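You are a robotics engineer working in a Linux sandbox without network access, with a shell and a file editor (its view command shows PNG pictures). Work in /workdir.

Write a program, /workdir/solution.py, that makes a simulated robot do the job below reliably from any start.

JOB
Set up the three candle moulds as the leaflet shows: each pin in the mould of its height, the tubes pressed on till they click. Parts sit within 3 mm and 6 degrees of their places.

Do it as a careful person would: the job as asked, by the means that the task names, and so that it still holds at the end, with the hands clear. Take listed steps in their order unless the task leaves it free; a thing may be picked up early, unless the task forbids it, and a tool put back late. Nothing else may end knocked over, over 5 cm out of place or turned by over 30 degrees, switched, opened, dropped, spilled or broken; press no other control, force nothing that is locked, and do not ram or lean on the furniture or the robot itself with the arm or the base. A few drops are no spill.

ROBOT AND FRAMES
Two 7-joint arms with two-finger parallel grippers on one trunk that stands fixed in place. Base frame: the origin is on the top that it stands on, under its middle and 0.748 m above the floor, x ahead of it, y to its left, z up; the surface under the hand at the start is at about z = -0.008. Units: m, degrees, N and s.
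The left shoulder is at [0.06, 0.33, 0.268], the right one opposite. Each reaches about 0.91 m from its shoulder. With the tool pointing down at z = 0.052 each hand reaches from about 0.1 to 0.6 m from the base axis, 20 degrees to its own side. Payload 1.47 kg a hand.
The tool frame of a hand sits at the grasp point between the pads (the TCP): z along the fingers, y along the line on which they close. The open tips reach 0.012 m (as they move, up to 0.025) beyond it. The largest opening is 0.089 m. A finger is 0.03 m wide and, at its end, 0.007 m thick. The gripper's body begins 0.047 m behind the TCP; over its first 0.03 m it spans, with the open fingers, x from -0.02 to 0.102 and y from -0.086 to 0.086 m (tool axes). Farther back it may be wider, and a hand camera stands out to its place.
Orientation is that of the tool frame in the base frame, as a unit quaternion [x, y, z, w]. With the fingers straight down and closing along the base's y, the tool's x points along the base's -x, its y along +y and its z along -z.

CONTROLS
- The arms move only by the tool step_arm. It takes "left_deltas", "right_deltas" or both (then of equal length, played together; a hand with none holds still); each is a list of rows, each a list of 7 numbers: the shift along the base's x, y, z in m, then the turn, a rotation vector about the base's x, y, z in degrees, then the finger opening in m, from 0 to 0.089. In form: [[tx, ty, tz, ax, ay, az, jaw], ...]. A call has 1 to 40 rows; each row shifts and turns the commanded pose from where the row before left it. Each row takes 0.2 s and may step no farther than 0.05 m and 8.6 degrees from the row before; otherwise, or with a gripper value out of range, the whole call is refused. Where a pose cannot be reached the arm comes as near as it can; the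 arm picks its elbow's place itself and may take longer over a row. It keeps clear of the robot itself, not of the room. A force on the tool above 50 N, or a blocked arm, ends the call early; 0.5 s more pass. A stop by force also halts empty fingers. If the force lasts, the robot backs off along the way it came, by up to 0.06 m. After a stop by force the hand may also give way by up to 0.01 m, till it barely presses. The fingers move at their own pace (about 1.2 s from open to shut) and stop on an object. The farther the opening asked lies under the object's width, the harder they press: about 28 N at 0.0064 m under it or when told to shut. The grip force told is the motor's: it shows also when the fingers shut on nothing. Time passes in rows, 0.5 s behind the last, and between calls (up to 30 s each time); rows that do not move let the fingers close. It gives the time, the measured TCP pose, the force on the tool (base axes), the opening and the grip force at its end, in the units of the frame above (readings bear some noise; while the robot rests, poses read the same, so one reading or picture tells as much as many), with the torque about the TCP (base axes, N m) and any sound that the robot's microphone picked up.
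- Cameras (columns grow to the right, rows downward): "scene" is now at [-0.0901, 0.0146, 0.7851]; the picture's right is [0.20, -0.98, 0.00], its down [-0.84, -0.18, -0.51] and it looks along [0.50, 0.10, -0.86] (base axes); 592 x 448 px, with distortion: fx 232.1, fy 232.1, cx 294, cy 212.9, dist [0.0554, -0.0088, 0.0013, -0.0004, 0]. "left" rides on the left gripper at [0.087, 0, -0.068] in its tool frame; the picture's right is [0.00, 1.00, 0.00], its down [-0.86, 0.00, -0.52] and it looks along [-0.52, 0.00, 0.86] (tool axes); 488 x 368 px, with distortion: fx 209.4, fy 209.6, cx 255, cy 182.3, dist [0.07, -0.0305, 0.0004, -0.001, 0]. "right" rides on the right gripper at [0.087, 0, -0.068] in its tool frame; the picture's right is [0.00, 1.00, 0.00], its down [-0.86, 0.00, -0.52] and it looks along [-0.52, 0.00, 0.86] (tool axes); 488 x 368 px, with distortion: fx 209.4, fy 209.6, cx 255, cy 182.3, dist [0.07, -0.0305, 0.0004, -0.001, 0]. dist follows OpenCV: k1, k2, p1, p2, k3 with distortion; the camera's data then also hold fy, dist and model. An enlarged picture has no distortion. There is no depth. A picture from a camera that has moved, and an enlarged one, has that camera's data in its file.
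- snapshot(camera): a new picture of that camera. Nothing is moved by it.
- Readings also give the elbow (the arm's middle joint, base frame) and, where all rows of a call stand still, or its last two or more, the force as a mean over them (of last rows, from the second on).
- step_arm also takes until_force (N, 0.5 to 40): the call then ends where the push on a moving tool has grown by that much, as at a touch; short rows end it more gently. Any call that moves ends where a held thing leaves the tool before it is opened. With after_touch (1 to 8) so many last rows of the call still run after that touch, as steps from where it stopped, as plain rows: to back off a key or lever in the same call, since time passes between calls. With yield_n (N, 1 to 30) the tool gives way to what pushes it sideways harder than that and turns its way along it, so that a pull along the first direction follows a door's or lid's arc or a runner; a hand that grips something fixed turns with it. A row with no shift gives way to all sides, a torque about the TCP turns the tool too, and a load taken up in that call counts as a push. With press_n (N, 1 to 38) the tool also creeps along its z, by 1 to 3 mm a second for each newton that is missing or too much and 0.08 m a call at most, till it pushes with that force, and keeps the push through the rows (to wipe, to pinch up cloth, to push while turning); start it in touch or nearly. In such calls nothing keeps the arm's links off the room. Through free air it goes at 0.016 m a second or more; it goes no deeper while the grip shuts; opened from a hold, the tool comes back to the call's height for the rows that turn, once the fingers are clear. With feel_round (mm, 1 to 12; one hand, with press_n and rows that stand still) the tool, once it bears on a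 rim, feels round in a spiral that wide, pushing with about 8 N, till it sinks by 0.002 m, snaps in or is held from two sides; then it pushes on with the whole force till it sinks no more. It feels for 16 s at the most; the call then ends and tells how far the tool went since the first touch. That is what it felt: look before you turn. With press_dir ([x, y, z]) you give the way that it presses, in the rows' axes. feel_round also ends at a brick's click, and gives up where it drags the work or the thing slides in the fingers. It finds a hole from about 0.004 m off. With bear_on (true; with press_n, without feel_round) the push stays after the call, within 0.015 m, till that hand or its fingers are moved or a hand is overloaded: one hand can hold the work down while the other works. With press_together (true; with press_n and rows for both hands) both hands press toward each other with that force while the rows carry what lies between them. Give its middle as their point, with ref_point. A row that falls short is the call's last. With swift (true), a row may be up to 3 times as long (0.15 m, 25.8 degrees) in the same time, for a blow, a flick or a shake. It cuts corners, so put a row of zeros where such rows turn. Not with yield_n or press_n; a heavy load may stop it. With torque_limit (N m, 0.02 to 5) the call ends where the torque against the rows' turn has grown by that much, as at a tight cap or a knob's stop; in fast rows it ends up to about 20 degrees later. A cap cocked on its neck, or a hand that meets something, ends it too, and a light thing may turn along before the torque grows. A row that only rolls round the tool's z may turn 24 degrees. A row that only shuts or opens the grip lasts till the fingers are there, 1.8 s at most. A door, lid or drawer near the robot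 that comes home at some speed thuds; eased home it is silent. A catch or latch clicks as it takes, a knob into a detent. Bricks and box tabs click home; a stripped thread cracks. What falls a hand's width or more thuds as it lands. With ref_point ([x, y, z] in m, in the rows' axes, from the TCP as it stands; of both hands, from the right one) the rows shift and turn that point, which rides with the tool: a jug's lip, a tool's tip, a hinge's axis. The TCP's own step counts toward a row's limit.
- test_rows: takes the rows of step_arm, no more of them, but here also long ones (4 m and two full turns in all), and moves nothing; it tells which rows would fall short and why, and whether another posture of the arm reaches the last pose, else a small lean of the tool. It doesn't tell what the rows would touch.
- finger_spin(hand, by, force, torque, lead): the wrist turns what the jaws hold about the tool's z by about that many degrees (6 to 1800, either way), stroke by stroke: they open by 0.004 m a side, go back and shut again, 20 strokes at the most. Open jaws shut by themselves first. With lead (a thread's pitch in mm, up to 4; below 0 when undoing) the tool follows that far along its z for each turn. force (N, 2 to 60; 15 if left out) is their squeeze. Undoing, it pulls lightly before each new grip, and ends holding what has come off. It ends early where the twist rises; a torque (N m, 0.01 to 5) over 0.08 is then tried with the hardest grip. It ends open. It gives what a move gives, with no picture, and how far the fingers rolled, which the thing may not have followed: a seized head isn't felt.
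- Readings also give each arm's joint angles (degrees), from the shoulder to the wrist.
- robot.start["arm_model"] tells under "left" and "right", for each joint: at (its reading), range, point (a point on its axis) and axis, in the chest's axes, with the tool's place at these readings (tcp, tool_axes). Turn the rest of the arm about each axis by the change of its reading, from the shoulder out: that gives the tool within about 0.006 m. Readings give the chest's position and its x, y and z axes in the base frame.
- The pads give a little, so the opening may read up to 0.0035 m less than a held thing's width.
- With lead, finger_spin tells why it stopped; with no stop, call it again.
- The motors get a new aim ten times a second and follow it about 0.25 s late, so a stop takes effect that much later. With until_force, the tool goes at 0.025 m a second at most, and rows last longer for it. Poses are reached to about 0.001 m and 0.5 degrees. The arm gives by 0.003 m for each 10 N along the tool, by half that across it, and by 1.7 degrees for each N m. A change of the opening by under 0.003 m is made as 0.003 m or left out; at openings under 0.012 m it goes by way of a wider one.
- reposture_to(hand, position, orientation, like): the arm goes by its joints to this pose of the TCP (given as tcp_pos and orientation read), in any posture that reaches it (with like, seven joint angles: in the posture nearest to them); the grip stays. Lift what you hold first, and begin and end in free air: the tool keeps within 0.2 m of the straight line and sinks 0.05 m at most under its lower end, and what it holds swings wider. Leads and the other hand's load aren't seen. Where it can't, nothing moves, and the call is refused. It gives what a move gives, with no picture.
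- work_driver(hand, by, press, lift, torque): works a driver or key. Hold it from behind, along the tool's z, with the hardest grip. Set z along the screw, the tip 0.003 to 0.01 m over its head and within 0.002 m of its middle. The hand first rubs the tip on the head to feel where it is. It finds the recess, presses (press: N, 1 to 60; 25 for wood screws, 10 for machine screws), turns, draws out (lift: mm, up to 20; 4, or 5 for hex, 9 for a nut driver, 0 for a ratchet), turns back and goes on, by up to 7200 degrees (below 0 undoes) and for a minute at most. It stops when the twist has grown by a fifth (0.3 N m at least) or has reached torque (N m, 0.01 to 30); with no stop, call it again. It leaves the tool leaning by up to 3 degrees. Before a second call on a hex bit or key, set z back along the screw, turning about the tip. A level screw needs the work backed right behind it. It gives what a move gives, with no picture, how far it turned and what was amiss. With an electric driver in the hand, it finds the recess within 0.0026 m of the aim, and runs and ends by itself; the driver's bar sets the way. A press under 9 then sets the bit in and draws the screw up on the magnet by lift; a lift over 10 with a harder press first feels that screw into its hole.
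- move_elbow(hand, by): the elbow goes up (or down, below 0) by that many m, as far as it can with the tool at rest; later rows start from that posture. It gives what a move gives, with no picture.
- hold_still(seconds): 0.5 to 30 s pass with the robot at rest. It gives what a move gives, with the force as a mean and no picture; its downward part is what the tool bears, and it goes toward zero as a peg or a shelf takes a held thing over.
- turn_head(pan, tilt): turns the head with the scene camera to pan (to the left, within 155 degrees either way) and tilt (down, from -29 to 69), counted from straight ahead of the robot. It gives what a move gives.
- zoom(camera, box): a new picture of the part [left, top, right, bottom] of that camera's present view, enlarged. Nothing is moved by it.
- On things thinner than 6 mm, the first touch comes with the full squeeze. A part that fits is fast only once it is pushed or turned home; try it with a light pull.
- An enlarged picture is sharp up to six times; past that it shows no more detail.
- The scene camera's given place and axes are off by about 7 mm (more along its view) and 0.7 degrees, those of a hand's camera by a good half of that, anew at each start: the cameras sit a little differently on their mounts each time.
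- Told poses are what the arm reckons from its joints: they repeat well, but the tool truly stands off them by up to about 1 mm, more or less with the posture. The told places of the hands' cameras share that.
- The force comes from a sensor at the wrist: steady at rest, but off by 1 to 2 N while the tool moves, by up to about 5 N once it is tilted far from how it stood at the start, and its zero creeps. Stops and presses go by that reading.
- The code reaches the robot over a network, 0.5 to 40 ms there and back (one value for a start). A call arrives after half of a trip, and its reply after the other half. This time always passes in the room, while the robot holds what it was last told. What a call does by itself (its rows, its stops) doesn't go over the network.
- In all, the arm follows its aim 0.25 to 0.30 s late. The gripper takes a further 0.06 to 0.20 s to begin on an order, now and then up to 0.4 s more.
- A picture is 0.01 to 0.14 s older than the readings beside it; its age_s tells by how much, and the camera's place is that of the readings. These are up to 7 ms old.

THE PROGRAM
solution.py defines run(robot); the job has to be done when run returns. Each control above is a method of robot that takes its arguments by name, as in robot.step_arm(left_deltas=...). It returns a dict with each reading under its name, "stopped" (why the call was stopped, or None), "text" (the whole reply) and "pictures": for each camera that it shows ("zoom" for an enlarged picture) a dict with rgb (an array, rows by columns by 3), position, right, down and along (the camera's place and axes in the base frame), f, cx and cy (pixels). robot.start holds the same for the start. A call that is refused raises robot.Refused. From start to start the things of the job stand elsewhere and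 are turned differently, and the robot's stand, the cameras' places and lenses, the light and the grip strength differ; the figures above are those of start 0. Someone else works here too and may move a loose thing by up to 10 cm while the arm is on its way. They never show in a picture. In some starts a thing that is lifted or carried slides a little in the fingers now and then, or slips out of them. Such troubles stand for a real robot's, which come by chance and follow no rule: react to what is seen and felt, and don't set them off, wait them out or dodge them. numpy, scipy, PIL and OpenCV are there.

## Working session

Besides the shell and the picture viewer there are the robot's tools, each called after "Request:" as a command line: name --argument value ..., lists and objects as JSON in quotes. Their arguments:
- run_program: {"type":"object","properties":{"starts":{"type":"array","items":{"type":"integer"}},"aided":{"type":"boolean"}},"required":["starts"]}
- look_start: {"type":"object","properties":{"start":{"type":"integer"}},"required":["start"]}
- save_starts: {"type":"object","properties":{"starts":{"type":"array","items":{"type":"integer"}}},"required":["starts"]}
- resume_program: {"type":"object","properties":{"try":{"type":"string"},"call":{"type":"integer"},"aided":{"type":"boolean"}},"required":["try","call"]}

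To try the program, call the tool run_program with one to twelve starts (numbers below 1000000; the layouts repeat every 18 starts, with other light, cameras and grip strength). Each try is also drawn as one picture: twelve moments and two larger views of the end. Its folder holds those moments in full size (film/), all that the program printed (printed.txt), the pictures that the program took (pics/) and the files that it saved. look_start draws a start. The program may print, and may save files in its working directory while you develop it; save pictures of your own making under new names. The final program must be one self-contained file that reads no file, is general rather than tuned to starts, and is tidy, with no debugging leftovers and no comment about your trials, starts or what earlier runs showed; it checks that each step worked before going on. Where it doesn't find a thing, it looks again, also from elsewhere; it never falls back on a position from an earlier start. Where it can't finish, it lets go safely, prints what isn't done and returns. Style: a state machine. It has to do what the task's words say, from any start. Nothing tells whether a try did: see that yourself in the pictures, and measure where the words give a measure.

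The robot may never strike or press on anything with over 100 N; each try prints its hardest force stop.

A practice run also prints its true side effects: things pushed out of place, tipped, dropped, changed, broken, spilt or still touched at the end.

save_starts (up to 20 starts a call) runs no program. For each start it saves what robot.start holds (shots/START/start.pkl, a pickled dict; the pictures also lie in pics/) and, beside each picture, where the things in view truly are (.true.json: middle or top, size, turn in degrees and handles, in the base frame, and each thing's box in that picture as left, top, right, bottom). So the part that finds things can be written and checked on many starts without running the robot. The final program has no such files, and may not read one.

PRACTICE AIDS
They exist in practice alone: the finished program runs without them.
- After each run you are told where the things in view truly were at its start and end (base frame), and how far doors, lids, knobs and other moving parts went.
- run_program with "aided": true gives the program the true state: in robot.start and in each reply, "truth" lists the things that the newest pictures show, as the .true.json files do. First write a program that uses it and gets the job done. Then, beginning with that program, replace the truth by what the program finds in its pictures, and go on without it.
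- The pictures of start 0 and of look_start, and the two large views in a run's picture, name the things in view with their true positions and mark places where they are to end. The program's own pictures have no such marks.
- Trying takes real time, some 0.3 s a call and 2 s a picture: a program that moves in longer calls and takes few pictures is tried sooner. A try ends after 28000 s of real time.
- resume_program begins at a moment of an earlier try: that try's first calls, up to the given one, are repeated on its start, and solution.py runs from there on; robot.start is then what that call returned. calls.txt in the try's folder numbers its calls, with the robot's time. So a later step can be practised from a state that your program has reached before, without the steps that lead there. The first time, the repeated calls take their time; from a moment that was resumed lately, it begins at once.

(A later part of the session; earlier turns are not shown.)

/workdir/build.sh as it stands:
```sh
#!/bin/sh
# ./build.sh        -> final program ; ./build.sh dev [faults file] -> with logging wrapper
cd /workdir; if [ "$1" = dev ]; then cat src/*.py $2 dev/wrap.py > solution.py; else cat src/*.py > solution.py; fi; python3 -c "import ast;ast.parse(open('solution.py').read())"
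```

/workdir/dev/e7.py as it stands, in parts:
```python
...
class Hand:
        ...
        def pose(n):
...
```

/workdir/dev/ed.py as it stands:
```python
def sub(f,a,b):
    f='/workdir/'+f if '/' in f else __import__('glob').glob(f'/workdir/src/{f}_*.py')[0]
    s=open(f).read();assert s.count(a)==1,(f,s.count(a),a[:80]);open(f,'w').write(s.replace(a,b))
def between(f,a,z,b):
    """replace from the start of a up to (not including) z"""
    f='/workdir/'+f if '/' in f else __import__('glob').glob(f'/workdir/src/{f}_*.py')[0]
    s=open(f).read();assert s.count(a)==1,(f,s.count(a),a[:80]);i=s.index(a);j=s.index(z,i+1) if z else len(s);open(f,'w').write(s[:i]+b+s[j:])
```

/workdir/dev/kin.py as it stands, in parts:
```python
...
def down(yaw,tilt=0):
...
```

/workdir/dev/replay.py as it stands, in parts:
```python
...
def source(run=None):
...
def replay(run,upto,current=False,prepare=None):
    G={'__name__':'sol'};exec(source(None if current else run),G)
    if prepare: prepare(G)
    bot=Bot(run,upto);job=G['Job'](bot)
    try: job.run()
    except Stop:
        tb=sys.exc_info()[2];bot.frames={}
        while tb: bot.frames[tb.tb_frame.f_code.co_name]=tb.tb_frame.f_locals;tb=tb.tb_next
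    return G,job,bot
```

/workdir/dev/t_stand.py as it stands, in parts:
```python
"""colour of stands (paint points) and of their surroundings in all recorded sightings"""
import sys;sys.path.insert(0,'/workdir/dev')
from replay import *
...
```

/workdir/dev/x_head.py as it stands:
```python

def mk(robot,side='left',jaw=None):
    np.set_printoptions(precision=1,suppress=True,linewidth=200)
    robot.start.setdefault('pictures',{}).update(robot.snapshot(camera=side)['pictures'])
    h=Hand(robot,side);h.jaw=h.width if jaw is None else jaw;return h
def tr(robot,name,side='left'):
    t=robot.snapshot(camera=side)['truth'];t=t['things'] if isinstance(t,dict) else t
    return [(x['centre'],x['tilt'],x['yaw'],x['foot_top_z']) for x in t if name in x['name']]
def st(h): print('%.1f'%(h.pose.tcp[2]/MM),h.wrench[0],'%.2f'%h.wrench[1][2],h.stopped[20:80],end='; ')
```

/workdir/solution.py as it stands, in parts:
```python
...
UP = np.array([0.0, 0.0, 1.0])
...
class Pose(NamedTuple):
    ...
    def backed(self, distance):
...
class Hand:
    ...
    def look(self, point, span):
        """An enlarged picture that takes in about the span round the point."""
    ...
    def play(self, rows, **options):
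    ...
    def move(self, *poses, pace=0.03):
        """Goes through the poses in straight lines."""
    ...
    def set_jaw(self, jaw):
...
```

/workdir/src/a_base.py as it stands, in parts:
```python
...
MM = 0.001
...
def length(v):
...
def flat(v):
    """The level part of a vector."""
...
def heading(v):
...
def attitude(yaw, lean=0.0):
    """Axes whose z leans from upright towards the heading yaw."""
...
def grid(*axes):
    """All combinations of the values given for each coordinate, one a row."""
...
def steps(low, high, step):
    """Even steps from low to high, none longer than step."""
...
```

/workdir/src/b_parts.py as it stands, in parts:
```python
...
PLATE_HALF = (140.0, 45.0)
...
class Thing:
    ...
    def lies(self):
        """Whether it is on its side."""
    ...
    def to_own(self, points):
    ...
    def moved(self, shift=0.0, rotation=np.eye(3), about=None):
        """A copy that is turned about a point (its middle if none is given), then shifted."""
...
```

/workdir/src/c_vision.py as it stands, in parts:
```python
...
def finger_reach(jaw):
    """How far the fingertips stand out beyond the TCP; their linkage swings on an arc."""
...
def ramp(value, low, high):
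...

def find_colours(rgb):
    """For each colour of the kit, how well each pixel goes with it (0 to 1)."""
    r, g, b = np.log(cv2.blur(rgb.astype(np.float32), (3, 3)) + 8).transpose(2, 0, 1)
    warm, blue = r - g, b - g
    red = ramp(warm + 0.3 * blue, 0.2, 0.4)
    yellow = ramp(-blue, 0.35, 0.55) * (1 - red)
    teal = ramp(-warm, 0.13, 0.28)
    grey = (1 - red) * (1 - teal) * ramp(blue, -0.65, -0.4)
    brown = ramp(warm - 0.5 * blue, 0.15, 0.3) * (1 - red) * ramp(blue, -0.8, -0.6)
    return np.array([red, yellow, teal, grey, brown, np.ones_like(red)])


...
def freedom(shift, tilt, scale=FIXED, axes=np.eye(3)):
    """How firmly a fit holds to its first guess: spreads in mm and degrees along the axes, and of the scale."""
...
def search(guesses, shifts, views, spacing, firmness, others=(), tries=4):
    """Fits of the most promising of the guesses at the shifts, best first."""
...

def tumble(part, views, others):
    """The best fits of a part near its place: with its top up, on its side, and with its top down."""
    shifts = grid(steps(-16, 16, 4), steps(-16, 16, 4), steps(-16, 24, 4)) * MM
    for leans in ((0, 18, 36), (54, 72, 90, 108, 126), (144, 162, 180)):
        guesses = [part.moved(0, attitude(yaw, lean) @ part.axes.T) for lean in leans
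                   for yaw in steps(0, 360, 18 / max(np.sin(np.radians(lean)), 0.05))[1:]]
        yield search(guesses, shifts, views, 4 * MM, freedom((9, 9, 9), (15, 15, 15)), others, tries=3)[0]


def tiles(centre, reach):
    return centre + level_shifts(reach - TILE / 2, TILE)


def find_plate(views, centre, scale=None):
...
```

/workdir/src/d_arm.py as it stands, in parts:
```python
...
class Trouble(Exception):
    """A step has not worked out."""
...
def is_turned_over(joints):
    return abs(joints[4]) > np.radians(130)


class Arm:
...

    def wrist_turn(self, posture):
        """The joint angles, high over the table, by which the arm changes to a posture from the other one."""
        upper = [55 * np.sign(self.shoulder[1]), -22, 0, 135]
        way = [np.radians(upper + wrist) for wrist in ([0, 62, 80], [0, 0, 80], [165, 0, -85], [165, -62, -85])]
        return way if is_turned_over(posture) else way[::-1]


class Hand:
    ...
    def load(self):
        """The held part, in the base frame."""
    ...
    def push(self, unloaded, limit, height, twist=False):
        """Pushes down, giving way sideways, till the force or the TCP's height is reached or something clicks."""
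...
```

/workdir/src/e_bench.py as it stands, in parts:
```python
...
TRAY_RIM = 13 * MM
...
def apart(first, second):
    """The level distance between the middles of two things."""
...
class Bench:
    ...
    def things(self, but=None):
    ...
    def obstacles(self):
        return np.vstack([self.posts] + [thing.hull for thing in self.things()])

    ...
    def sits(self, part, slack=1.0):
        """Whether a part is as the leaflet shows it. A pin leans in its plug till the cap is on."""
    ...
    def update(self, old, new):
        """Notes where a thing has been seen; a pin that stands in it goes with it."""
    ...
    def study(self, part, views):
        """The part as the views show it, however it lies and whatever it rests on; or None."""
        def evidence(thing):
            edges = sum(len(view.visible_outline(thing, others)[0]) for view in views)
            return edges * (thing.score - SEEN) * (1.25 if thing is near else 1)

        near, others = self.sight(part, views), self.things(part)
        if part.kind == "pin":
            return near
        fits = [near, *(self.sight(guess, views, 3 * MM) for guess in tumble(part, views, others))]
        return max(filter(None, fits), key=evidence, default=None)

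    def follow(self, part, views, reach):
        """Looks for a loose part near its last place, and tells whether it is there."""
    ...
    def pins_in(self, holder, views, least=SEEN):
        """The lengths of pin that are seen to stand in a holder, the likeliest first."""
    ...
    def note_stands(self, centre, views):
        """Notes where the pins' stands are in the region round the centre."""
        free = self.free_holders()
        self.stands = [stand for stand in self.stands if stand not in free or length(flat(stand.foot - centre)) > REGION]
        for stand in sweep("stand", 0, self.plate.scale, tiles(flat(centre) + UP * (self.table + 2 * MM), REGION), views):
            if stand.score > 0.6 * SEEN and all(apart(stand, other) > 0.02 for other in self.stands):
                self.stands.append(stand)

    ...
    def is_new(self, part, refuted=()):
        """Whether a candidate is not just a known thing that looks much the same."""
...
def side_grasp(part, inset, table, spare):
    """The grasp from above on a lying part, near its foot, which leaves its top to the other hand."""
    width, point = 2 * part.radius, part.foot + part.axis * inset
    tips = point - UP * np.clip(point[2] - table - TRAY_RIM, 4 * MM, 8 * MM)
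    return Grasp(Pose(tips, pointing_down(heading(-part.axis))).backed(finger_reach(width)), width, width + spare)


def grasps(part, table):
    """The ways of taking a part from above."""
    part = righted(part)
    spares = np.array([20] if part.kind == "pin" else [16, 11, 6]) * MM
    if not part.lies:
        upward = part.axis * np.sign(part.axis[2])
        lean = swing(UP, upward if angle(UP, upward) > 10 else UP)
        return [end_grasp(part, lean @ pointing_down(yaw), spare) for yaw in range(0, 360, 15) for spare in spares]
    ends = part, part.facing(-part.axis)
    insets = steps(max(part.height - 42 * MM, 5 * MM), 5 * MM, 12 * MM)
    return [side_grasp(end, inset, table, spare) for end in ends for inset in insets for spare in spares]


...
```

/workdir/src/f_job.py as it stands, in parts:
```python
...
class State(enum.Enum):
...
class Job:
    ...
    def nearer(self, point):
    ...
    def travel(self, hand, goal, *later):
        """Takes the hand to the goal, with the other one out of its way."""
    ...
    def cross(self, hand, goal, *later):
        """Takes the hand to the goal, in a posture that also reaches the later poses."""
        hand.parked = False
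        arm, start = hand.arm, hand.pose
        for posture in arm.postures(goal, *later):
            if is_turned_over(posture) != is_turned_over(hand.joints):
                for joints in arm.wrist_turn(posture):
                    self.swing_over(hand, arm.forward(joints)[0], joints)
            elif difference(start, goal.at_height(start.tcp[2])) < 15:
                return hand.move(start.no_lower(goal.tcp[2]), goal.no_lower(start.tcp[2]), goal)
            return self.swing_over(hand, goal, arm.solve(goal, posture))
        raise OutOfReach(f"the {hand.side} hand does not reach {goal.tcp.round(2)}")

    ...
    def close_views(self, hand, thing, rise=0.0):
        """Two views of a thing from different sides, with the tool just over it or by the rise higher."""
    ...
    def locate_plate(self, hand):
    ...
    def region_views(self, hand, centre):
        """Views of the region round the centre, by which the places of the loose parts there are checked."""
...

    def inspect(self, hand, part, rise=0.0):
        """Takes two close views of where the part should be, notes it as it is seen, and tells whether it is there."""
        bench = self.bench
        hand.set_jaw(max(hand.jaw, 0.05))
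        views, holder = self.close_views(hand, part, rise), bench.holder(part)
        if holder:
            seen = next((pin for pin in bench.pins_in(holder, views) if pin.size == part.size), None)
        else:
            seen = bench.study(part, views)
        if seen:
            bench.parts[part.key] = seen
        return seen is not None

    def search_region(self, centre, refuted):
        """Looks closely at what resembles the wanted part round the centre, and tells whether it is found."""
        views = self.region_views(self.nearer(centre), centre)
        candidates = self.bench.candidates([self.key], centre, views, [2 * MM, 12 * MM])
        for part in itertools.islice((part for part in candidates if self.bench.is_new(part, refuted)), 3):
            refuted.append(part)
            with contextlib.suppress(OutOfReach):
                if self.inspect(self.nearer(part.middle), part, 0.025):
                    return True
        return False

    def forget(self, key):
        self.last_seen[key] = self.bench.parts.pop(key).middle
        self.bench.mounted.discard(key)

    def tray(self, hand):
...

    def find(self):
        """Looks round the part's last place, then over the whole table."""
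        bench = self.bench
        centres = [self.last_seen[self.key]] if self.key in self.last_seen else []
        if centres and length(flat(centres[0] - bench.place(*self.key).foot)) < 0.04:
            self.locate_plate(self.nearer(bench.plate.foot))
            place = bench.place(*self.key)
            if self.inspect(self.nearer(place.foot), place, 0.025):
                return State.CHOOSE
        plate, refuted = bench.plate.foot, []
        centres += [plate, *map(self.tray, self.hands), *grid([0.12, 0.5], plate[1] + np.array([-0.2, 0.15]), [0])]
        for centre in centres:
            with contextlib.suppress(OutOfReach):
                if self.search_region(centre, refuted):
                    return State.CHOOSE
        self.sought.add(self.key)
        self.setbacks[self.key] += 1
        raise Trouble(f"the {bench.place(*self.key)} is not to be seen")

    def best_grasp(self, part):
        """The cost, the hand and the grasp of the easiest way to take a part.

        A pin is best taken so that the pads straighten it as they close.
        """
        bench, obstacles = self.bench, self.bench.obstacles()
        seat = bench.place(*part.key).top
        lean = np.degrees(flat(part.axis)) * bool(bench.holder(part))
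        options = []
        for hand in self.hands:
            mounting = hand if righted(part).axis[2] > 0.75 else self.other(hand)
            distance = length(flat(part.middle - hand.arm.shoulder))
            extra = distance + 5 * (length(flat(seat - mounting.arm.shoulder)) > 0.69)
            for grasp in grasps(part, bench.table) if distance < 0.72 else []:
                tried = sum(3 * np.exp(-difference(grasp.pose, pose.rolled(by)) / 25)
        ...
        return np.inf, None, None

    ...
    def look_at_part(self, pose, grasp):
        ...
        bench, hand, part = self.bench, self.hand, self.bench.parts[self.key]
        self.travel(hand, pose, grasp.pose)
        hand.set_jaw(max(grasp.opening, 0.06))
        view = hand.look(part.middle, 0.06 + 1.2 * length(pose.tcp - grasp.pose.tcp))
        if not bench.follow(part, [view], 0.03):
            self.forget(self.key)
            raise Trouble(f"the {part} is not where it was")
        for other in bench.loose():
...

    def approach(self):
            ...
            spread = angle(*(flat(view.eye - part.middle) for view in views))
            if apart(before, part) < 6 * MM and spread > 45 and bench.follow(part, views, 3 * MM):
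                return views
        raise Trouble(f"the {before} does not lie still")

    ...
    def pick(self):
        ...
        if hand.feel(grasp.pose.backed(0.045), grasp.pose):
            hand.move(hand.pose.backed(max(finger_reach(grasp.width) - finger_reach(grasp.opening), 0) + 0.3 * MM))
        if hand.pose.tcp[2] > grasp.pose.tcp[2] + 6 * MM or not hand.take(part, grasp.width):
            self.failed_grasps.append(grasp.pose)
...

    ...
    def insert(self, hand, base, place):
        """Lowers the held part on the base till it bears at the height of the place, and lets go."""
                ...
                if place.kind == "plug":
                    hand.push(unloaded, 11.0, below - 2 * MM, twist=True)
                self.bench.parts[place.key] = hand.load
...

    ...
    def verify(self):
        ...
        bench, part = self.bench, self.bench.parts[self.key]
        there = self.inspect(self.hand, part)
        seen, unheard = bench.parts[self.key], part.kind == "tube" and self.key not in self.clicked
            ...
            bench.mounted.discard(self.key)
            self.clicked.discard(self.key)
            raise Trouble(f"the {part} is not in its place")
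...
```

```bash
cd /workdir && python3 - <<'E'
import pickle,glob,numpy as np,collections
d=pickle.load(open('runs/028_start80/rec.pkl','rb'))
for n in range(128,145):
    m,k,r=d['calls'][n-1]
    if m!='zoom' and not isinstance(r,str): print(n,m[:4],np.round(r['left_joint angles']).astype(int),r['left_elbow'])
H=collections.Counter()
for f in glob.glob('runs/02*/rec.pkl'):
    for m,k,r in pickle.load(open(f,'rb'))['calls']:
        if m!='zoom' and not isinstance(r,str):
            for s in ('left','right'):
                q=r[s+'_joint angles'];H[int(q[4]//20*20),int(np.sign(q[5])*(abs(q[5])>8))]+=1
print(sorted(H.items()))
E
dev/L 028_start79 494 503 150;dev/L 028_start79 503 568 170 | grep -v "repo\|step\|sight"; dev/L 028_start79 560 568 150; grep -n "616.5" runs/028_start80/calls.txt
```

```text
128 repo [ 53 -22   2 135   1  62  79] [0.0219, 0.377, 0.559]
129 repo [ 53 -22   3 135   6   0  75] [0.0209, 0.3769, 0.559]
130 repo [ 52 -22   4 136 160   0 -78] [0.019, 0.3771, 0.559]
131 repo [ 56 -22   0 135 165 -62 -84] [0.0249, 0.3819, 0.5589]
132 repo [150 -13 -70 151 158 -35  84] [0.1279, 0.3119, 0.5571]
134 step [166 -13 -86 152 154 -31  88] [0.1319, 0.2929, 0.5549]
136 step [174 -16 -91 154 146 -30  98] [0.1449, 0.2859, 0.55]
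137 step [174 -18 -90 155 141 -31 104] [0.1571, 0.287, 0.5461]
138 step [174 -23 -88 156 133 -34 113] [0.178, 0.2891, 0.538]
139 step [174 -29 -86 158 125 -37 122] [0.2042, 0.2921, 0.526]
140 step [174 -38 -86 160 117 -44 130] [0.2421, 0.2949, 0.5011]
141 step [174 -38 -86 160 117 -44 130] [0.2421, 0.2949, 0.5011]
142 step [174 -38 -85 160 117 -44 130] [0.242, 0.296, 0.501]
143 step [165 -43 -73 157 125 -53 123] [0.2541, 0.33, 0.4938]
144 repo [  35  -21  -10  154   18   46 -126] [0.018, 0.3699, 0.5602]
[((-40, 1), 4), ((-20, 0), 4), ((-20, 1), 4205), ((0, 0), 32), ((0, 1), 2062), ((20, 1), 98), ((40, 0), 30), ((40, 1), 97), ((60, 0), 2), ((60, 1), 48), ((80, 1), 83), ((100, -1), 3), ((100, 1), 20), ((120, -1), 10), ((140, -1), 198), ((140, 0), 14), ((160, -1), 44), ((160, 0), 22)]
 #494 1003.3 r step [278.5 -345.3 52.6] yaw -30 F [0.6 -0.3 0.3] w 40.9/27 
== MOUNT ('cap' 0) t 1003.3 cpu 303
 #495 1004.4 r step [278.6 -345.5 78.3] yaw -30 F [0.0 -0.3 0.2] [0.06 0.02 0.01] w 40.9/27 
 #496 1007.7 r repo [140.7 -559.2 252.4] yaw -144 [-50 -22 -3 135 164 -62 -83] F [0.5 -0.3 0.2] [0.06 0.08 -0.03] w 40.9/27 
 #497 1009.7 r repo [321.6 -737.3 333.1] yaw -141 [-55 -22 0 135 166 0 -86] F [-3.2 0.1 1.9] [0.21 -0.06 0.35] w 39.9/26 
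 #498 1013.8 r repo [370.1 -773.7 470.7] yaw -141 [-55 -22 0 135 1 0 79] F [-3.7 0.1 1.8] [0.21 -0.09 0.42] w 39.9/27 
 #499 1016.0 r repo [279. -642.4 257.3] yaw -135 [-56 -22 1 135 0 62 80] F [0.0 -0.6 1.0] [0.11 0.02 0.01] w 39.9/26 
FAULT drop ('cap' 0) [380.9 -544.3 240.1]
 #500 1021.3 r repo [381.1 -544.3 239.7] yaw -113 [-35 -20 1 136 0 60 79] F [-0.3 -0.4 0.8] [0.07 -0.02 0.01] w 0.0/20 
PRINT Setback in MOUNT: the small cap slipped out of the right hand.
== LET_GO ('cap' 0) t 1021.3 cpu 304
== FIND ('cap' 0) t 1021.3 cpu 304
 #501 1023.2 r step [381.1 -544.3 239.6] yaw -113 F [0.0 -0.4 0.6] w 88.8/0 
 #502 1024.5 r repo [313.8 -615.3 321.6] yaw -134 [-52 -18 -3 120 11 80 77] F [-0.1 -0.4 -0.2] w 88.8/0 
 cand small cap [159.2 54.9 11.5] tilt 175.9 sc 0.42 err [-247.8 588.9 753.5] ttilt 0 spinerr 26.8 
 cand small cap [159.4 55. 11.6] tilt 176.0 sc 0.42 err [-247.6 589. 753.6] ttilt 0 spinerr -32.7 
 cand small cap [151.7 57.9 0.8] tilt 173.1 sc 0.40 err [-255.3 591.9 742.8] ttilt 0 spinerr -13.7 
 cand small cap [154.7 53.5 -0.2] tilt 176.2 sc 0.39 err [-252.3 587.5 741.8] ttilt 0 spinerr -72.3 
 cand small cap [156.3 55.7 4.8] tilt 173.1 sc 0.37 err [-250.7 589.7 746.8] ttilt 0 spinerr 46.0 
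 cand small cap [158.7 48.8 14.4] tilt 175.3 sc 0.41 err [-248.3 582.8 756.4] ttilt 0 spinerr 67.5 
 cand small cap [158.7 48.9 14.4] tilt 175.3 sc 0.40 err [-248.3 582.9 756.4] ttilt 0 spinerr -52.8 
 cand small cap [158.6 54.3 10. ] tilt 173.9 sc 0.39 err [-248.4 588.3 752. ] ttilt 0 spinerr -74.0 
 cand small cap [158.6 54.3 10.3] tilt 171.1 sc 0.37 err [-248.4 588.3 752.3] ttilt 0 spinerr 4.5 
 cand small cap [159.6 53.9 10.8] tilt 174.9 sc 0.44 err [-247.4 587.9 752.8] ttilt 0 spinerr 7.0 
 cand small cap [159.5 53.8 11.1] tilt 174.7 sc 0.44 err [-247.5 587.8 753.1] ttilt 0 spinerr 26.8 
 cand small cap [130.7 37.9 4.5] tilt 176.8 sc 0.44 err [-276.3 571.9 746.5] ttilt 0 spinerr 66.1 new
 cand small cap [159.8 54. 11.2] tilt 176.4 sc 0.43 err [-247.2 588. 753.2] ttilt 0 spinerr -33.0 
 cand small cap [130.5 37.9 4.2] tilt 176.6 sc 0.42 err [-276.5 571.9 746.2] ttilt 0 spinerr 6.9 new
 study small cap [149.9 51.5 5.1] tilt 150.0 sc 0.63 err [-257.1 585.5 747.1] ttilt 0 spinerr 75.7
== PICK ('cap' 0) t 1117.7 cpu 340
 grasp cost 2.84 spare 16
PRINT Setback in PICK: the right arm fell short.
== LET_GO ('cap' 0) t 1128.7 cpu 341
== PICK ('cap' 0) t 1128.7 cpu 341
 grasp cost 2.84 spare 16
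PRINT Setback in PICK: the right arm fell short.
== LET_GO ('cap' 0) t 1130.7 cpu 342
== PICK ('cap' 0) t 1130.7 cpu 342
 grasp cost 2.84 spare 16
 #560 REFUSED reposture_to [0.157 0.116 0.263] [80. 23. -1. 80. -2. 107. 69.] it found no way there; nothing moved
 #561 1123.5 r step [130.2 37.9 288.2] yaw 114 F [0.1 -0.5 0.7] w 88.8/0 
 #562 REFUSED reposture_to [0.157 0.116 0.288] [80. 23. -1. 76. -2. 111. 69.] it found no way there; nothing moved
 #563 1124.4 r step [130.8 37.9 312.6] yaw 114 F [0.3 -0.1 0.1] w 88.8/0 
 #564 REFUSED reposture_to [0.157 0.116 0.313] [80. 24. -1. 71. -2. 115. 68.] it found no way there; nothing moved
 #565 1125.2 r step [130.9 37.6 338.4] yaw 113 F [0.5 0.0 0.6] w 88.8/0 
 #566 1128.0 r repo [157.5 116.5 337.5] yaw 8 [80 25 -1 65 -2 120 68] F [0.1 0.3 0.7] w 88.8/0 
 #567 1128.7 r step [157.9 116.7 322.9] yaw 8 F [0.0 0.4 0.8] w 88.8/0 {'right hand out of reach approached as far as the arm can': 'row 1 (row 1: the
PRINT Setback in PICK: the right arm fell short.
== LET_GO ('cap' 0) t 1128.7 cpu 341
== PICK ('cap' 0) t 1128.7 cpu 341
 grasp cost 2.84 spare 16
 #568 1130.7 r step [157.8 116.6 322.8] yaw 8 F [0.2 0.5 0.5] w 88.8/0 {'right hand out of reach approached as far as the arm can': 'row 3 (row 3: the
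PRINT Setback in PICK: the right arm fell short.
== LET_GO ('cap' 0) t 1130.7 cpu 342
== PICK ('cap' 0) t 1130.7 cpu 342
 grasp cost 2.84 spare 16
310:310 616.5 s step_arm
```

```bash
cd /workdir && cat src/*.py dev/x_head.py > solution.py; cat >> solution.py <<'E'
def run(robot):
    h=mk(robot,jaw=.024)
    P=h.pose.tcp-UP*.024
    h.look(P,.07);print(tr(robot,'long wick'));st(h)
    h.play([[0,0,-.001,0,0,0],np.zeros(6)]);st(h)
    h.set_jaw(.012);st(h);h.look(P,.07);print(tr(robot,'long wick'))
    h.set_jaw(0);st(h);h.look(P,.07);print(h.width,tr(robot,'long wick'))
    h.move(h.pose.backed(.03),pace=.01);h.look(P,.1);print(h.width,tr(robot,'long wick'))
E
```

```text
(no output)
```

Request:
resume_program --try "028_start80" --call 310 --aided true

```text
start 80: the program ran to its end; ended at 591 s after 13 calls; force stops 0; side effects: cm pin2 is still touched; picture: runs/029_start80/film.png
truly, at the start (base frame, m): mould plate middle [0.219, 0.102, -0.001], turned 163.0 degrees; small mould plug middle [0.36, 0.375, 0.005], turned -95.0 degrees; small centring cap middle [0.29, -0.275, 0.002], turned -80.0 degrees; medium mould plug middle [0.353, 0.298, 0.005], turned -95.0 degrees; medium centring cap middle [0.275, -0.194, 0.002], turned -80.0 degrees; large mould plug middle [0.367, 0.452, 0.005], turned -95.0 degrees; long wick pin middle [0.255, 0.384, 0.042], turned -95.0 degrees; large centring cap middle [0.26, -0.113, 0.002], turned -80.0 degrees; small mould tube middle [0.353, -0.256, 0.012], turned 77.0 degrees; medium mould tube middle [0.353, -0.096, 0.027], turned -80.0 degrees; large mould tube middle [0.406, -0.334, 0.014], turned -52.0 degrees; yellow t-shirt middle [0.573, -0.284, 0.025], its own corners (two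 of the hem, then the upper outer ends) [[0.476, -0.314, -0.006], [0.567, -0.319, -0.008], [0.64, -0.358, -0.005], [0.541, -0.188, -0.008]], the middle of its top edge [0.668, -0.246, 0.001], 23% lying open; leaflet middle [0.6, 0.134, 0.123], turned -92.0 degrees; tube tray middle [0.321, -0.186, -0.003], turned -80.0 degrees
truly, at the end (base frame, m): mould plate middle [0.219, 0.102, -0.001], turned 162.0 degrees; small mould plug middle [0.306, 0.075, 0.011], turned -105.0 degrees; short wick pin middle [0.306, 0.075, 0.04], turned -98.0 degrees; small centring cap middle [0.29, -0.275, 0.002], turned -80.0 degrees; medium mould plug middle [0.219, 0.103, 0.011], turned -90.0 degrees; medium wick pin middle [0.221, 0.103, 0.048], turned -97.0 degrees; medium centring cap middle [0.275, -0.194, 0.002], turned -80.0 degrees; large mould plug middle [0.132, 0.129, 0.011], turned -61.0 degrees; long wick pin middle [0.203, 0.071, 0.032], turned -133.0 degrees; large centring cap middle [0.26, -0.113, 0.002], turned -80.0 degrees; small mould tube middle [0.353, -0.256, 0.012], turned 77.0 degrees; medium mould tube middle [0.353, -0.096, 0.027], turned -80.0 degrees; large mould tube middle [0.406, -0.334, 0.014], turned -52.0 degrees; tube tray middle [0.321, -0.186, -0.003], turned -80.0 degrees; plug tray middle [0.315, 0.38, 0.001], turned -95.0 degrees; leaflet middle [0.6, 0.134, 0.123], turned -92.0 degrees
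[([0.202, 0.07, 0.003], 90, -133.0, [0.0, 0.005])]
26.0 [-0.3  0.4  0.1] 0.01 eft hand): the force on the tool changed by as much as was a; 26.0 [-0.5  0.4  2.7] 0.00 ; 25.9 [0.8 1.6 3.4] -0.02 ; [([0.202, 0.07, 0.003], 90, -133.0, [0.0, 0.005])]
25.5 [0.  0.7 2.1] -0.01 ; 0.0036 [([0.202, 0.07, 0.003], 90, -133.0, [0.0, 0.005])]
0.0036 [([0.203, 0.071, 0.032], 90, -133.0, [0.03, 0.035])]
```

```bash
cd /workdir && python3 mont.py 4 0.9 runs/029_start80/pics/*zoom*.png; dev/L 028_start82 270 400 130 | grep -A5 "w 24.[0-9]/0 *$" | grep -A4 "step?" | cut -c1-110
```

```text
 #278 596.9 r step? [329.8 -82.1 196.4] yaw -0 F [-0.5 -0.9 0.5] w 24.1/0 
 #279 598.5 r step [329.8 -81.9 196.5] yaw -0 F [-0.6 0.0 0.9] w 4.0/25 
 release 114.7 high
 #280 599.6 l step [330.3 3.8 140.6] yaw 90 F [0.6 0.4 -1.2] w 20.1/0 
 #281 601.0 l step [329.6 70.1 203.1] yaw 90 F [1.0 -0.3 -1.3] w 20.1/0 
--
 #303 636.2 l step? [245.6 499.6 19.5] yaw 122 F [0.5 -0.4 0.2] w 24.1/0 TOUCH 
 #304 636.9 l step [245.6 499.6 19.5] yaw 122 F [0.3 -0.4 0.0] w 24.1/0 
 #305 638.3 l step [245.6 499.6 19.4] yaw 122 F [0.2 -0.4 -0.4] w 4.0/26 
 #306 639.6 l step [244.8 499.1 49.8] yaw 122 F [0.8 -0.5 -0.5] w 4.0/25 
== HAND_OVER ('pin' 1) t 639.6 cpu 156
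--
 #318 654.7 r step? [330. -67.7 176.4] yaw -0 F [-0.2 -1.0 0.1] w 24.1/0 
 #319 656.2 r step [329.8 -67.4 176. ] yaw -0 F [-0.5 0.4 0.0] w 4.0/26 
 release 105.8 high
 #320 657.4 l step [329.9 4.5 140.2] yaw 90 F [1.2 -0.4 -0.8] w 20.1/0 
 #321 658.9 l step [330.2 70.9 201.6] yaw 90 F [0.6 -0.4 -1.0] w 20.1/0 
--
 #343 698.0 l step? [372. 129. 15.3] yaw -112 F [0.8 -0.7 0.0] w 24.1/0 TOUCH 
 #344 698.7 l step [371.8 129.2 15.3] yaw -112 F [0.6 -0.4 -0.4] w 24.1/0 
 #345 700.0 l step [371.7 129.2 15.4] yaw -112 F [0.4 -0.3 -0.2] w 4.0/26 
 #346 701.4 l step [370.8 129.5 45.5] yaw -112 F [0.8 -0.6 -0.8] w 0.0/22 row 3 (left hand): the held thing le
 #347 703.4 l hold [370.9 129.4 45.5] yaw -112 F [0.7 -0.4 -0.4] w 0.0/23 
--
 #366 760.3 l step? [367.3 125.1 15.6] yaw -113 F [0.4 0.1 0.0] w 24.4/0 TOUCH 
 #367 761.0 l step [367.3 125.1 15.6] yaw -113 F [0.4 0.2 -0.3] w 24.4/0 
 #368 762.4 l step [367.3 125.1 15.6] yaw -113 F [0.5 0.1 -0.2] w 4.0/26 
 #369 763.5 l step [367.8 125.9 45.3] yaw -113 F [0.5 -0.1 -0.7] w 4.0/26 
== HAND_OVER ('pin' 0) t 763.5 cpu 190
--
 #381 779.5 r step? [329.4 -62.4 173.6] yaw 0 F [-0.9 -1.1 0.3] w 24.1/0 
 #382 780.8 r step [329.3 -62.6 172.9] yaw 0 F [-1.2 -1.8 0.5] w 4.0/26 row 1 (left hand): the held thing left
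 release 111.3 high
 #383 782.0 l step [330.4 4.7 141.2] yaw 90 F [1.3 0.2 -0.8] w 20.1/0 
 #384 783.1 l step [329.4 68.9 203.4] yaw 90 F [0.8 0.3 -0.8] w 20.1/0 
```

View /tmp/m.png

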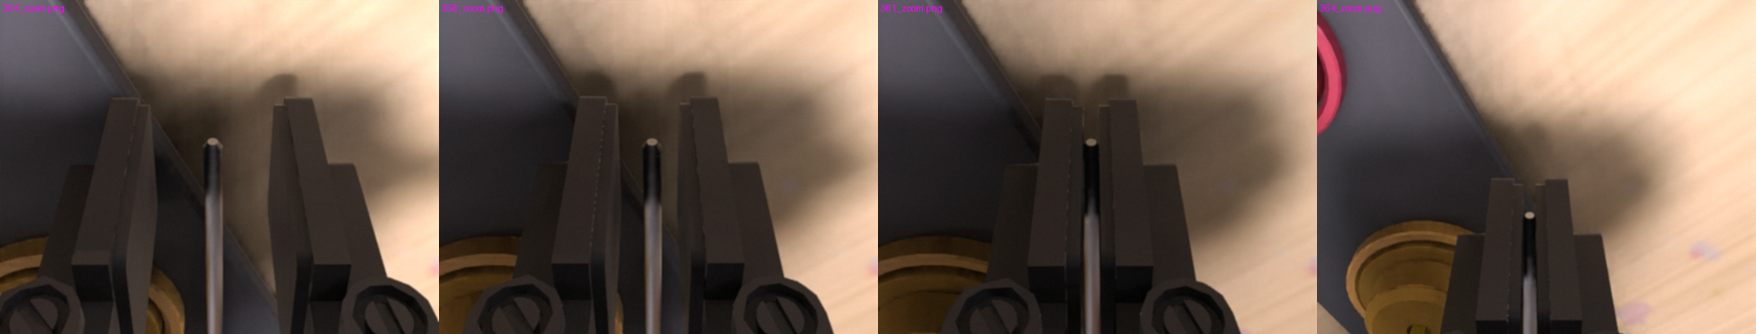

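```bash
cd /workdir && python3 - <<'E'
import sys;sys.path.insert(0,'dev')
from ed import *
sub('c','brown = ramp(warm - 0.5 * blue, 0.15, 0.3) * (1 - red) * ramp(blue, -0.8, -0.6)','brown = ramp(warm - 0.5 * blue, -0.1, 0.25) * (1 - red) * ramp(blue, -0.85, -0.65)')
sub('f','hand.push(unloaded, 11.0, below - 2 * MM, twist=True)','hand.push(unloaded, 7.5, below - MM, twist=True)')
sub('d','''    return abs(joints[4]) > np.radians(130)''','''    return joints[4] > np.radians(80) and joints[5] < np.radians(10)''')
sub('d','''        upper = [55 * np.sign(self.shoulder[1]), -22, 0, 135]
        way = [np.radians(upper + wrist) for wrist in ([0, 62, 80], [0, 0, 80], [165, 0, -85], [165, -62, -85])]
        return way if is_turned_over(posture) else way[::-1]
''','')
sub('d','''
    def wrist_turn(self, posture):
        """The joint angles, high over the table, by which the arm changes to a posture from the other one."""
''','')
sub('d','''column.
''','''column.

# The joint angles, high over the table, by which an arm changes from the first posture to the second.
WRIST_TURN = np.radians([[55, -22, 0, 135, *wrist] for wrist in ((0, 62, 80), (0, 0, 80), (165, 0, -85), (165, -62, -85))])
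''')
sub('f','for joints in arm.wrist_turn(posture):','for joints in WRIST_TURN if is_turned_over(posture) else WRIST_TURN[::-1]:')
sub('e','''    tips = point - UP * np.clip(point[2] - table - TRAY_RIM, 4 * MM, 8 * MM)
''','''    tips = point - UP * (5.5 * MM if part.kind == "pin" else np.clip(point[2] - table - TRAY_RIM, 4 * MM, 8 * MM))
''')
sub('e','''    spares = np.array([20] if part.kind == "pin" else [16, 11, 6]) * MM''','''    spares = np.array([16, 11, 6] if part.kind != "pin" else [18, 9] if part.lies else [20]) * MM''')
sub('f','''            hand.move(hand.pose.backed(max(finger_reach(grasp.width) - finger_reach(grasp.opening), 0) + 0.3 * MM))
''','''            # The tips need room to swing in, but have to stay down on the table to get a lying pin.
            room = max(finger_reach(grasp.width) - finger_reach(grasp.opening), 0) + 0.3 * MM
            hand.move(hand.pose.backed(-MM if part.kind == "pin" else room))
''')
sub('e','''        return np.vstack([self.posts] + [thing.hull for thing in self.things()])''','''        return np.vstack([self.posts] + [thing.hull for thing in filter(None, [self.plate, *self.things()])])''')
between('c','def tumble(part','def tiles(centre','''def tumble(part, views, others):
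    """The best fits of a part near its place: with its top up, on its side, and with its top down. A pin only lies."""
    shifts = grid(steps(-16, 16, 4), steps(-16, 16, 4), steps(-16, 24, 4)) * MM
    families = [[(yaw, lean) for lean in leans for yaw in steps(0, 360, 18 / max(np.sin(np.radians(lean)), 0.05))[1:]]
                for leans in ((0, 18, 36), (54, 72, 90, 108, 126), (144, 162, 180))]
    if part.kind == "pin":
        families = [grid(heading(part.axis) + steps(-25, 25, 5), steps(70, 110, 10))]
    for family in families:
        guesses = [part.moved(0, attitude(yaw, lean) @ part.axes.T) for yaw, lean in family]
        yield search(guesses, shifts, views, 4 * MM, freedom((9, 9, 9), (15, 15, 15)), others, tries=3)[0]


''')
sub('e','''        if part.kind == "pin":
            return near
''','')
sub('e','''            return False
        return all(apart''','''            return False
        if part.kind == "pin" and part.lies:
            off_border = (np.abs(self.plate.to_own(part.hull)[:, :2]) / MM - PLATE_HALF).max(1)
            if np.median(np.abs(off_border)) < 5:
                return False
        return all(apart''')
between('f','    def inspect(self','    def forget(self','''    def inspect(self, hand, part, rise=0.0):
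        """The part as two close views show it near where it should be, or None."""
        bench = self.bench
        hand.set_jaw(max(hand.jaw, 0.05))
        views, holder = self.close_views(hand, part, rise), bench.holder(part)
        if holder:
            return next((pin for pin in bench.pins_in(holder, views) if pin.size == part.size), None)
        return bench.study(part, views)

    def search_region(self, centre, refuted):
        """Looks closely at what resembles the wanted part round the centre. Gives the part, or None."""
        bench = self.bench
        with contextlib.suppress(OutOfReach):
            views = self.region_views(self.nearer(centre), centre)
            candidates = bench.candidates([self.key], centre, views, [2 * MM, 12 * MM])
            for part in itertools.islice((part for part in candidates if bench.is_new(part, refuted)), 3):
                refuted.append(part)
                seen = self.inspect(self.nearer(part.middle), part, 0.025)
                if seen and bench.is_new(seen):
                    return seen
        return None

''')
between('f','    def find(self','    def best_grasp','''    def find(self):
        """Looks round the part's last place, then over the whole table."""
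        bench, seen, refuted = self.bench, None, []
        centres = [self.last_seen[self.key]] if self.key in self.last_seen else []
        if centres and length(flat(centres[0] - bench.place(*self.key).foot)) < 0.04:
            self.locate_plate(self.nearer(bench.plate.foot))
            place = bench.place(*self.key)
            seen = self.inspect(self.nearer(place.foot), place, 0.025)
        plate = bench.plate.foot
        centres += [plate, *map(self.tray, self.hands), *grid([0.12, 0.5], plate[1] + np.array([-0.2, 0.15]), [0])]
        for centre in centres:
            seen = seen or self.search_region(centre, refuted)
        if not seen:
            self.sought.add(self.key)
            self.setbacks[self.key] += 1
            raise Trouble(f"the {bench.place(*self.key)} is not to be seen")
        bench.parts[self.key] = seen
        return State.CHOOSE

''')
between('f','''        there = self.inspect(self.hand, part)''','''            self.clicked.discard''','''        seen, unheard = self.inspect(self.hand, part), part.kind == "tube" and self.key not in self.clicked
        self.forget(self.key)
        if seen:
            bench.parts[self.key] = seen
        if not seen or not bench.sits(seen, 0.45 if unheard else 1):
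''')
sub('f','''            if apart(before, part) < 6 * MM and spread > 45 and bench.follow(part, views, 3 * MM):
                return views
''','''            if spread > 45 and apart(before, part) < 6 * MM and bench.follow(part, views, 3 * MM):
                return views
            if spread > 45 and not bench.holder(part):
                bench.update(part, bench.study(part, views) or part)
''')
sub('f','''        self.travel(hand, pose, grasp.pose)
        hand.set_jaw(max(grasp.opening, 0.06))''','''        try:
            self.travel(hand, pose, grasp.pose)
        except OutOfReach:
            self.failed_grasps.append(grasp.pose)
            raise
        hand.set_jaw(max(grasp.opening, 0.06))''')
E
python3 dev/lint.py; cat > dev/t_st2.py <<'E'
import sys;sys.path.insert(0,'/workdir/dev')
from replay import *
N={'__name__':'new'};exec(source(),N)
def prep(G):
    old=G['sweep']
    def sweep(kind,size,scale,spots,views,*a,**k):
        if kind=='stand':
            for v in views: v.colours=N['find_colours'](v.rgb)
            S=[]
            for s in N['sweep'](kind,size,scale,spots,views):
                if all(N['apart'](s,o)>.02 for o in S): S.append(s)
            print(run,[round(s.score,2) for s in S]);raise Stop
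        return [] 
    G['sweep']=lambda kind,*a,**k:old(kind,*a,**k) if kind=='ring' else sweep(kind,*a,**k);G['print']=lambda *a:0
for run in sys.argv[1:]: replay(run,200,prepare=prep)
E
(python3 dev/t_st2.py 028_start79 028_start80 028_start81 028_start82 024_start76 024_start77 024_start78 > /tmp/o1 &  python3 dev/t_st2.py 022_start62 022_start73 022_start74 016_start55 016_start56 016_start57 016_start58  > /tmp/o2; wait); cat /tmp/o1 /tmp/o2
```

```text
attrs never read set()
unknown attrs set()
long lines [651] total 1793
028_start79 [0.44, 0.43, 0.37, 0.07, 0.05, 0.04, 0.02]
028_start80 [0.42, 0.4, 0.34, 0.11, 0.1, 0.1, 0.09, 0.08]
028_start81 [0.48, 0.42, 0.37, 0.12, 0.1, 0.07, 0.06]
028_start82 [0.45, 0.44, 0.43, 0.11, 0.07, 0.07, 0.07, 0.05]
024_start76 [0.46, 0.42, 0.41, 0.05, 0.05, 0.03]
024_start77 [0.46, 0.45, 0.41, 0.11, 0.1, 0.08, 0.07, 0.05]
024_start78 [0.5, 0.45, 0.42, 0.14, 0.13, 0.11, 0.11, 0.08]
022_start62 [0.45, 0.44, 0.36, 0.07, 0.06, 0.06, 0.05, 0.05]
022_start73 [0.49, 0.44, 0.41, 0.07, 0.06, 0.05, 0.05, 0.04]
022_start74 [0.51, 0.5, 0.4, 0.1, 0.09, 0.08, 0.07, 0.04]
016_start55 [0.48, 0.43, 0.4, 0.1, 0.09, 0.08, 0.06]
016_start56 [0.52, 0.49, 0.44, 0.12, 0.11, 0.09, 0.07, 0.06]
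016_start57 [0.42, 0.41, 0.41, 0.12, 0.11, 0.09, 0.06, 0.06]
016_start58 [0.42, 0.4, 0.39, 0.1, 0.07, 0.06, 0.05, 0.04]
```

```bash
cd /workdir && sed -i 's/stand.score > 0.6 \* SEEN/stand.score > 0.85 * SEEN/' src/e_bench.py && ./build.sh dev
```

```text
(no output)
```

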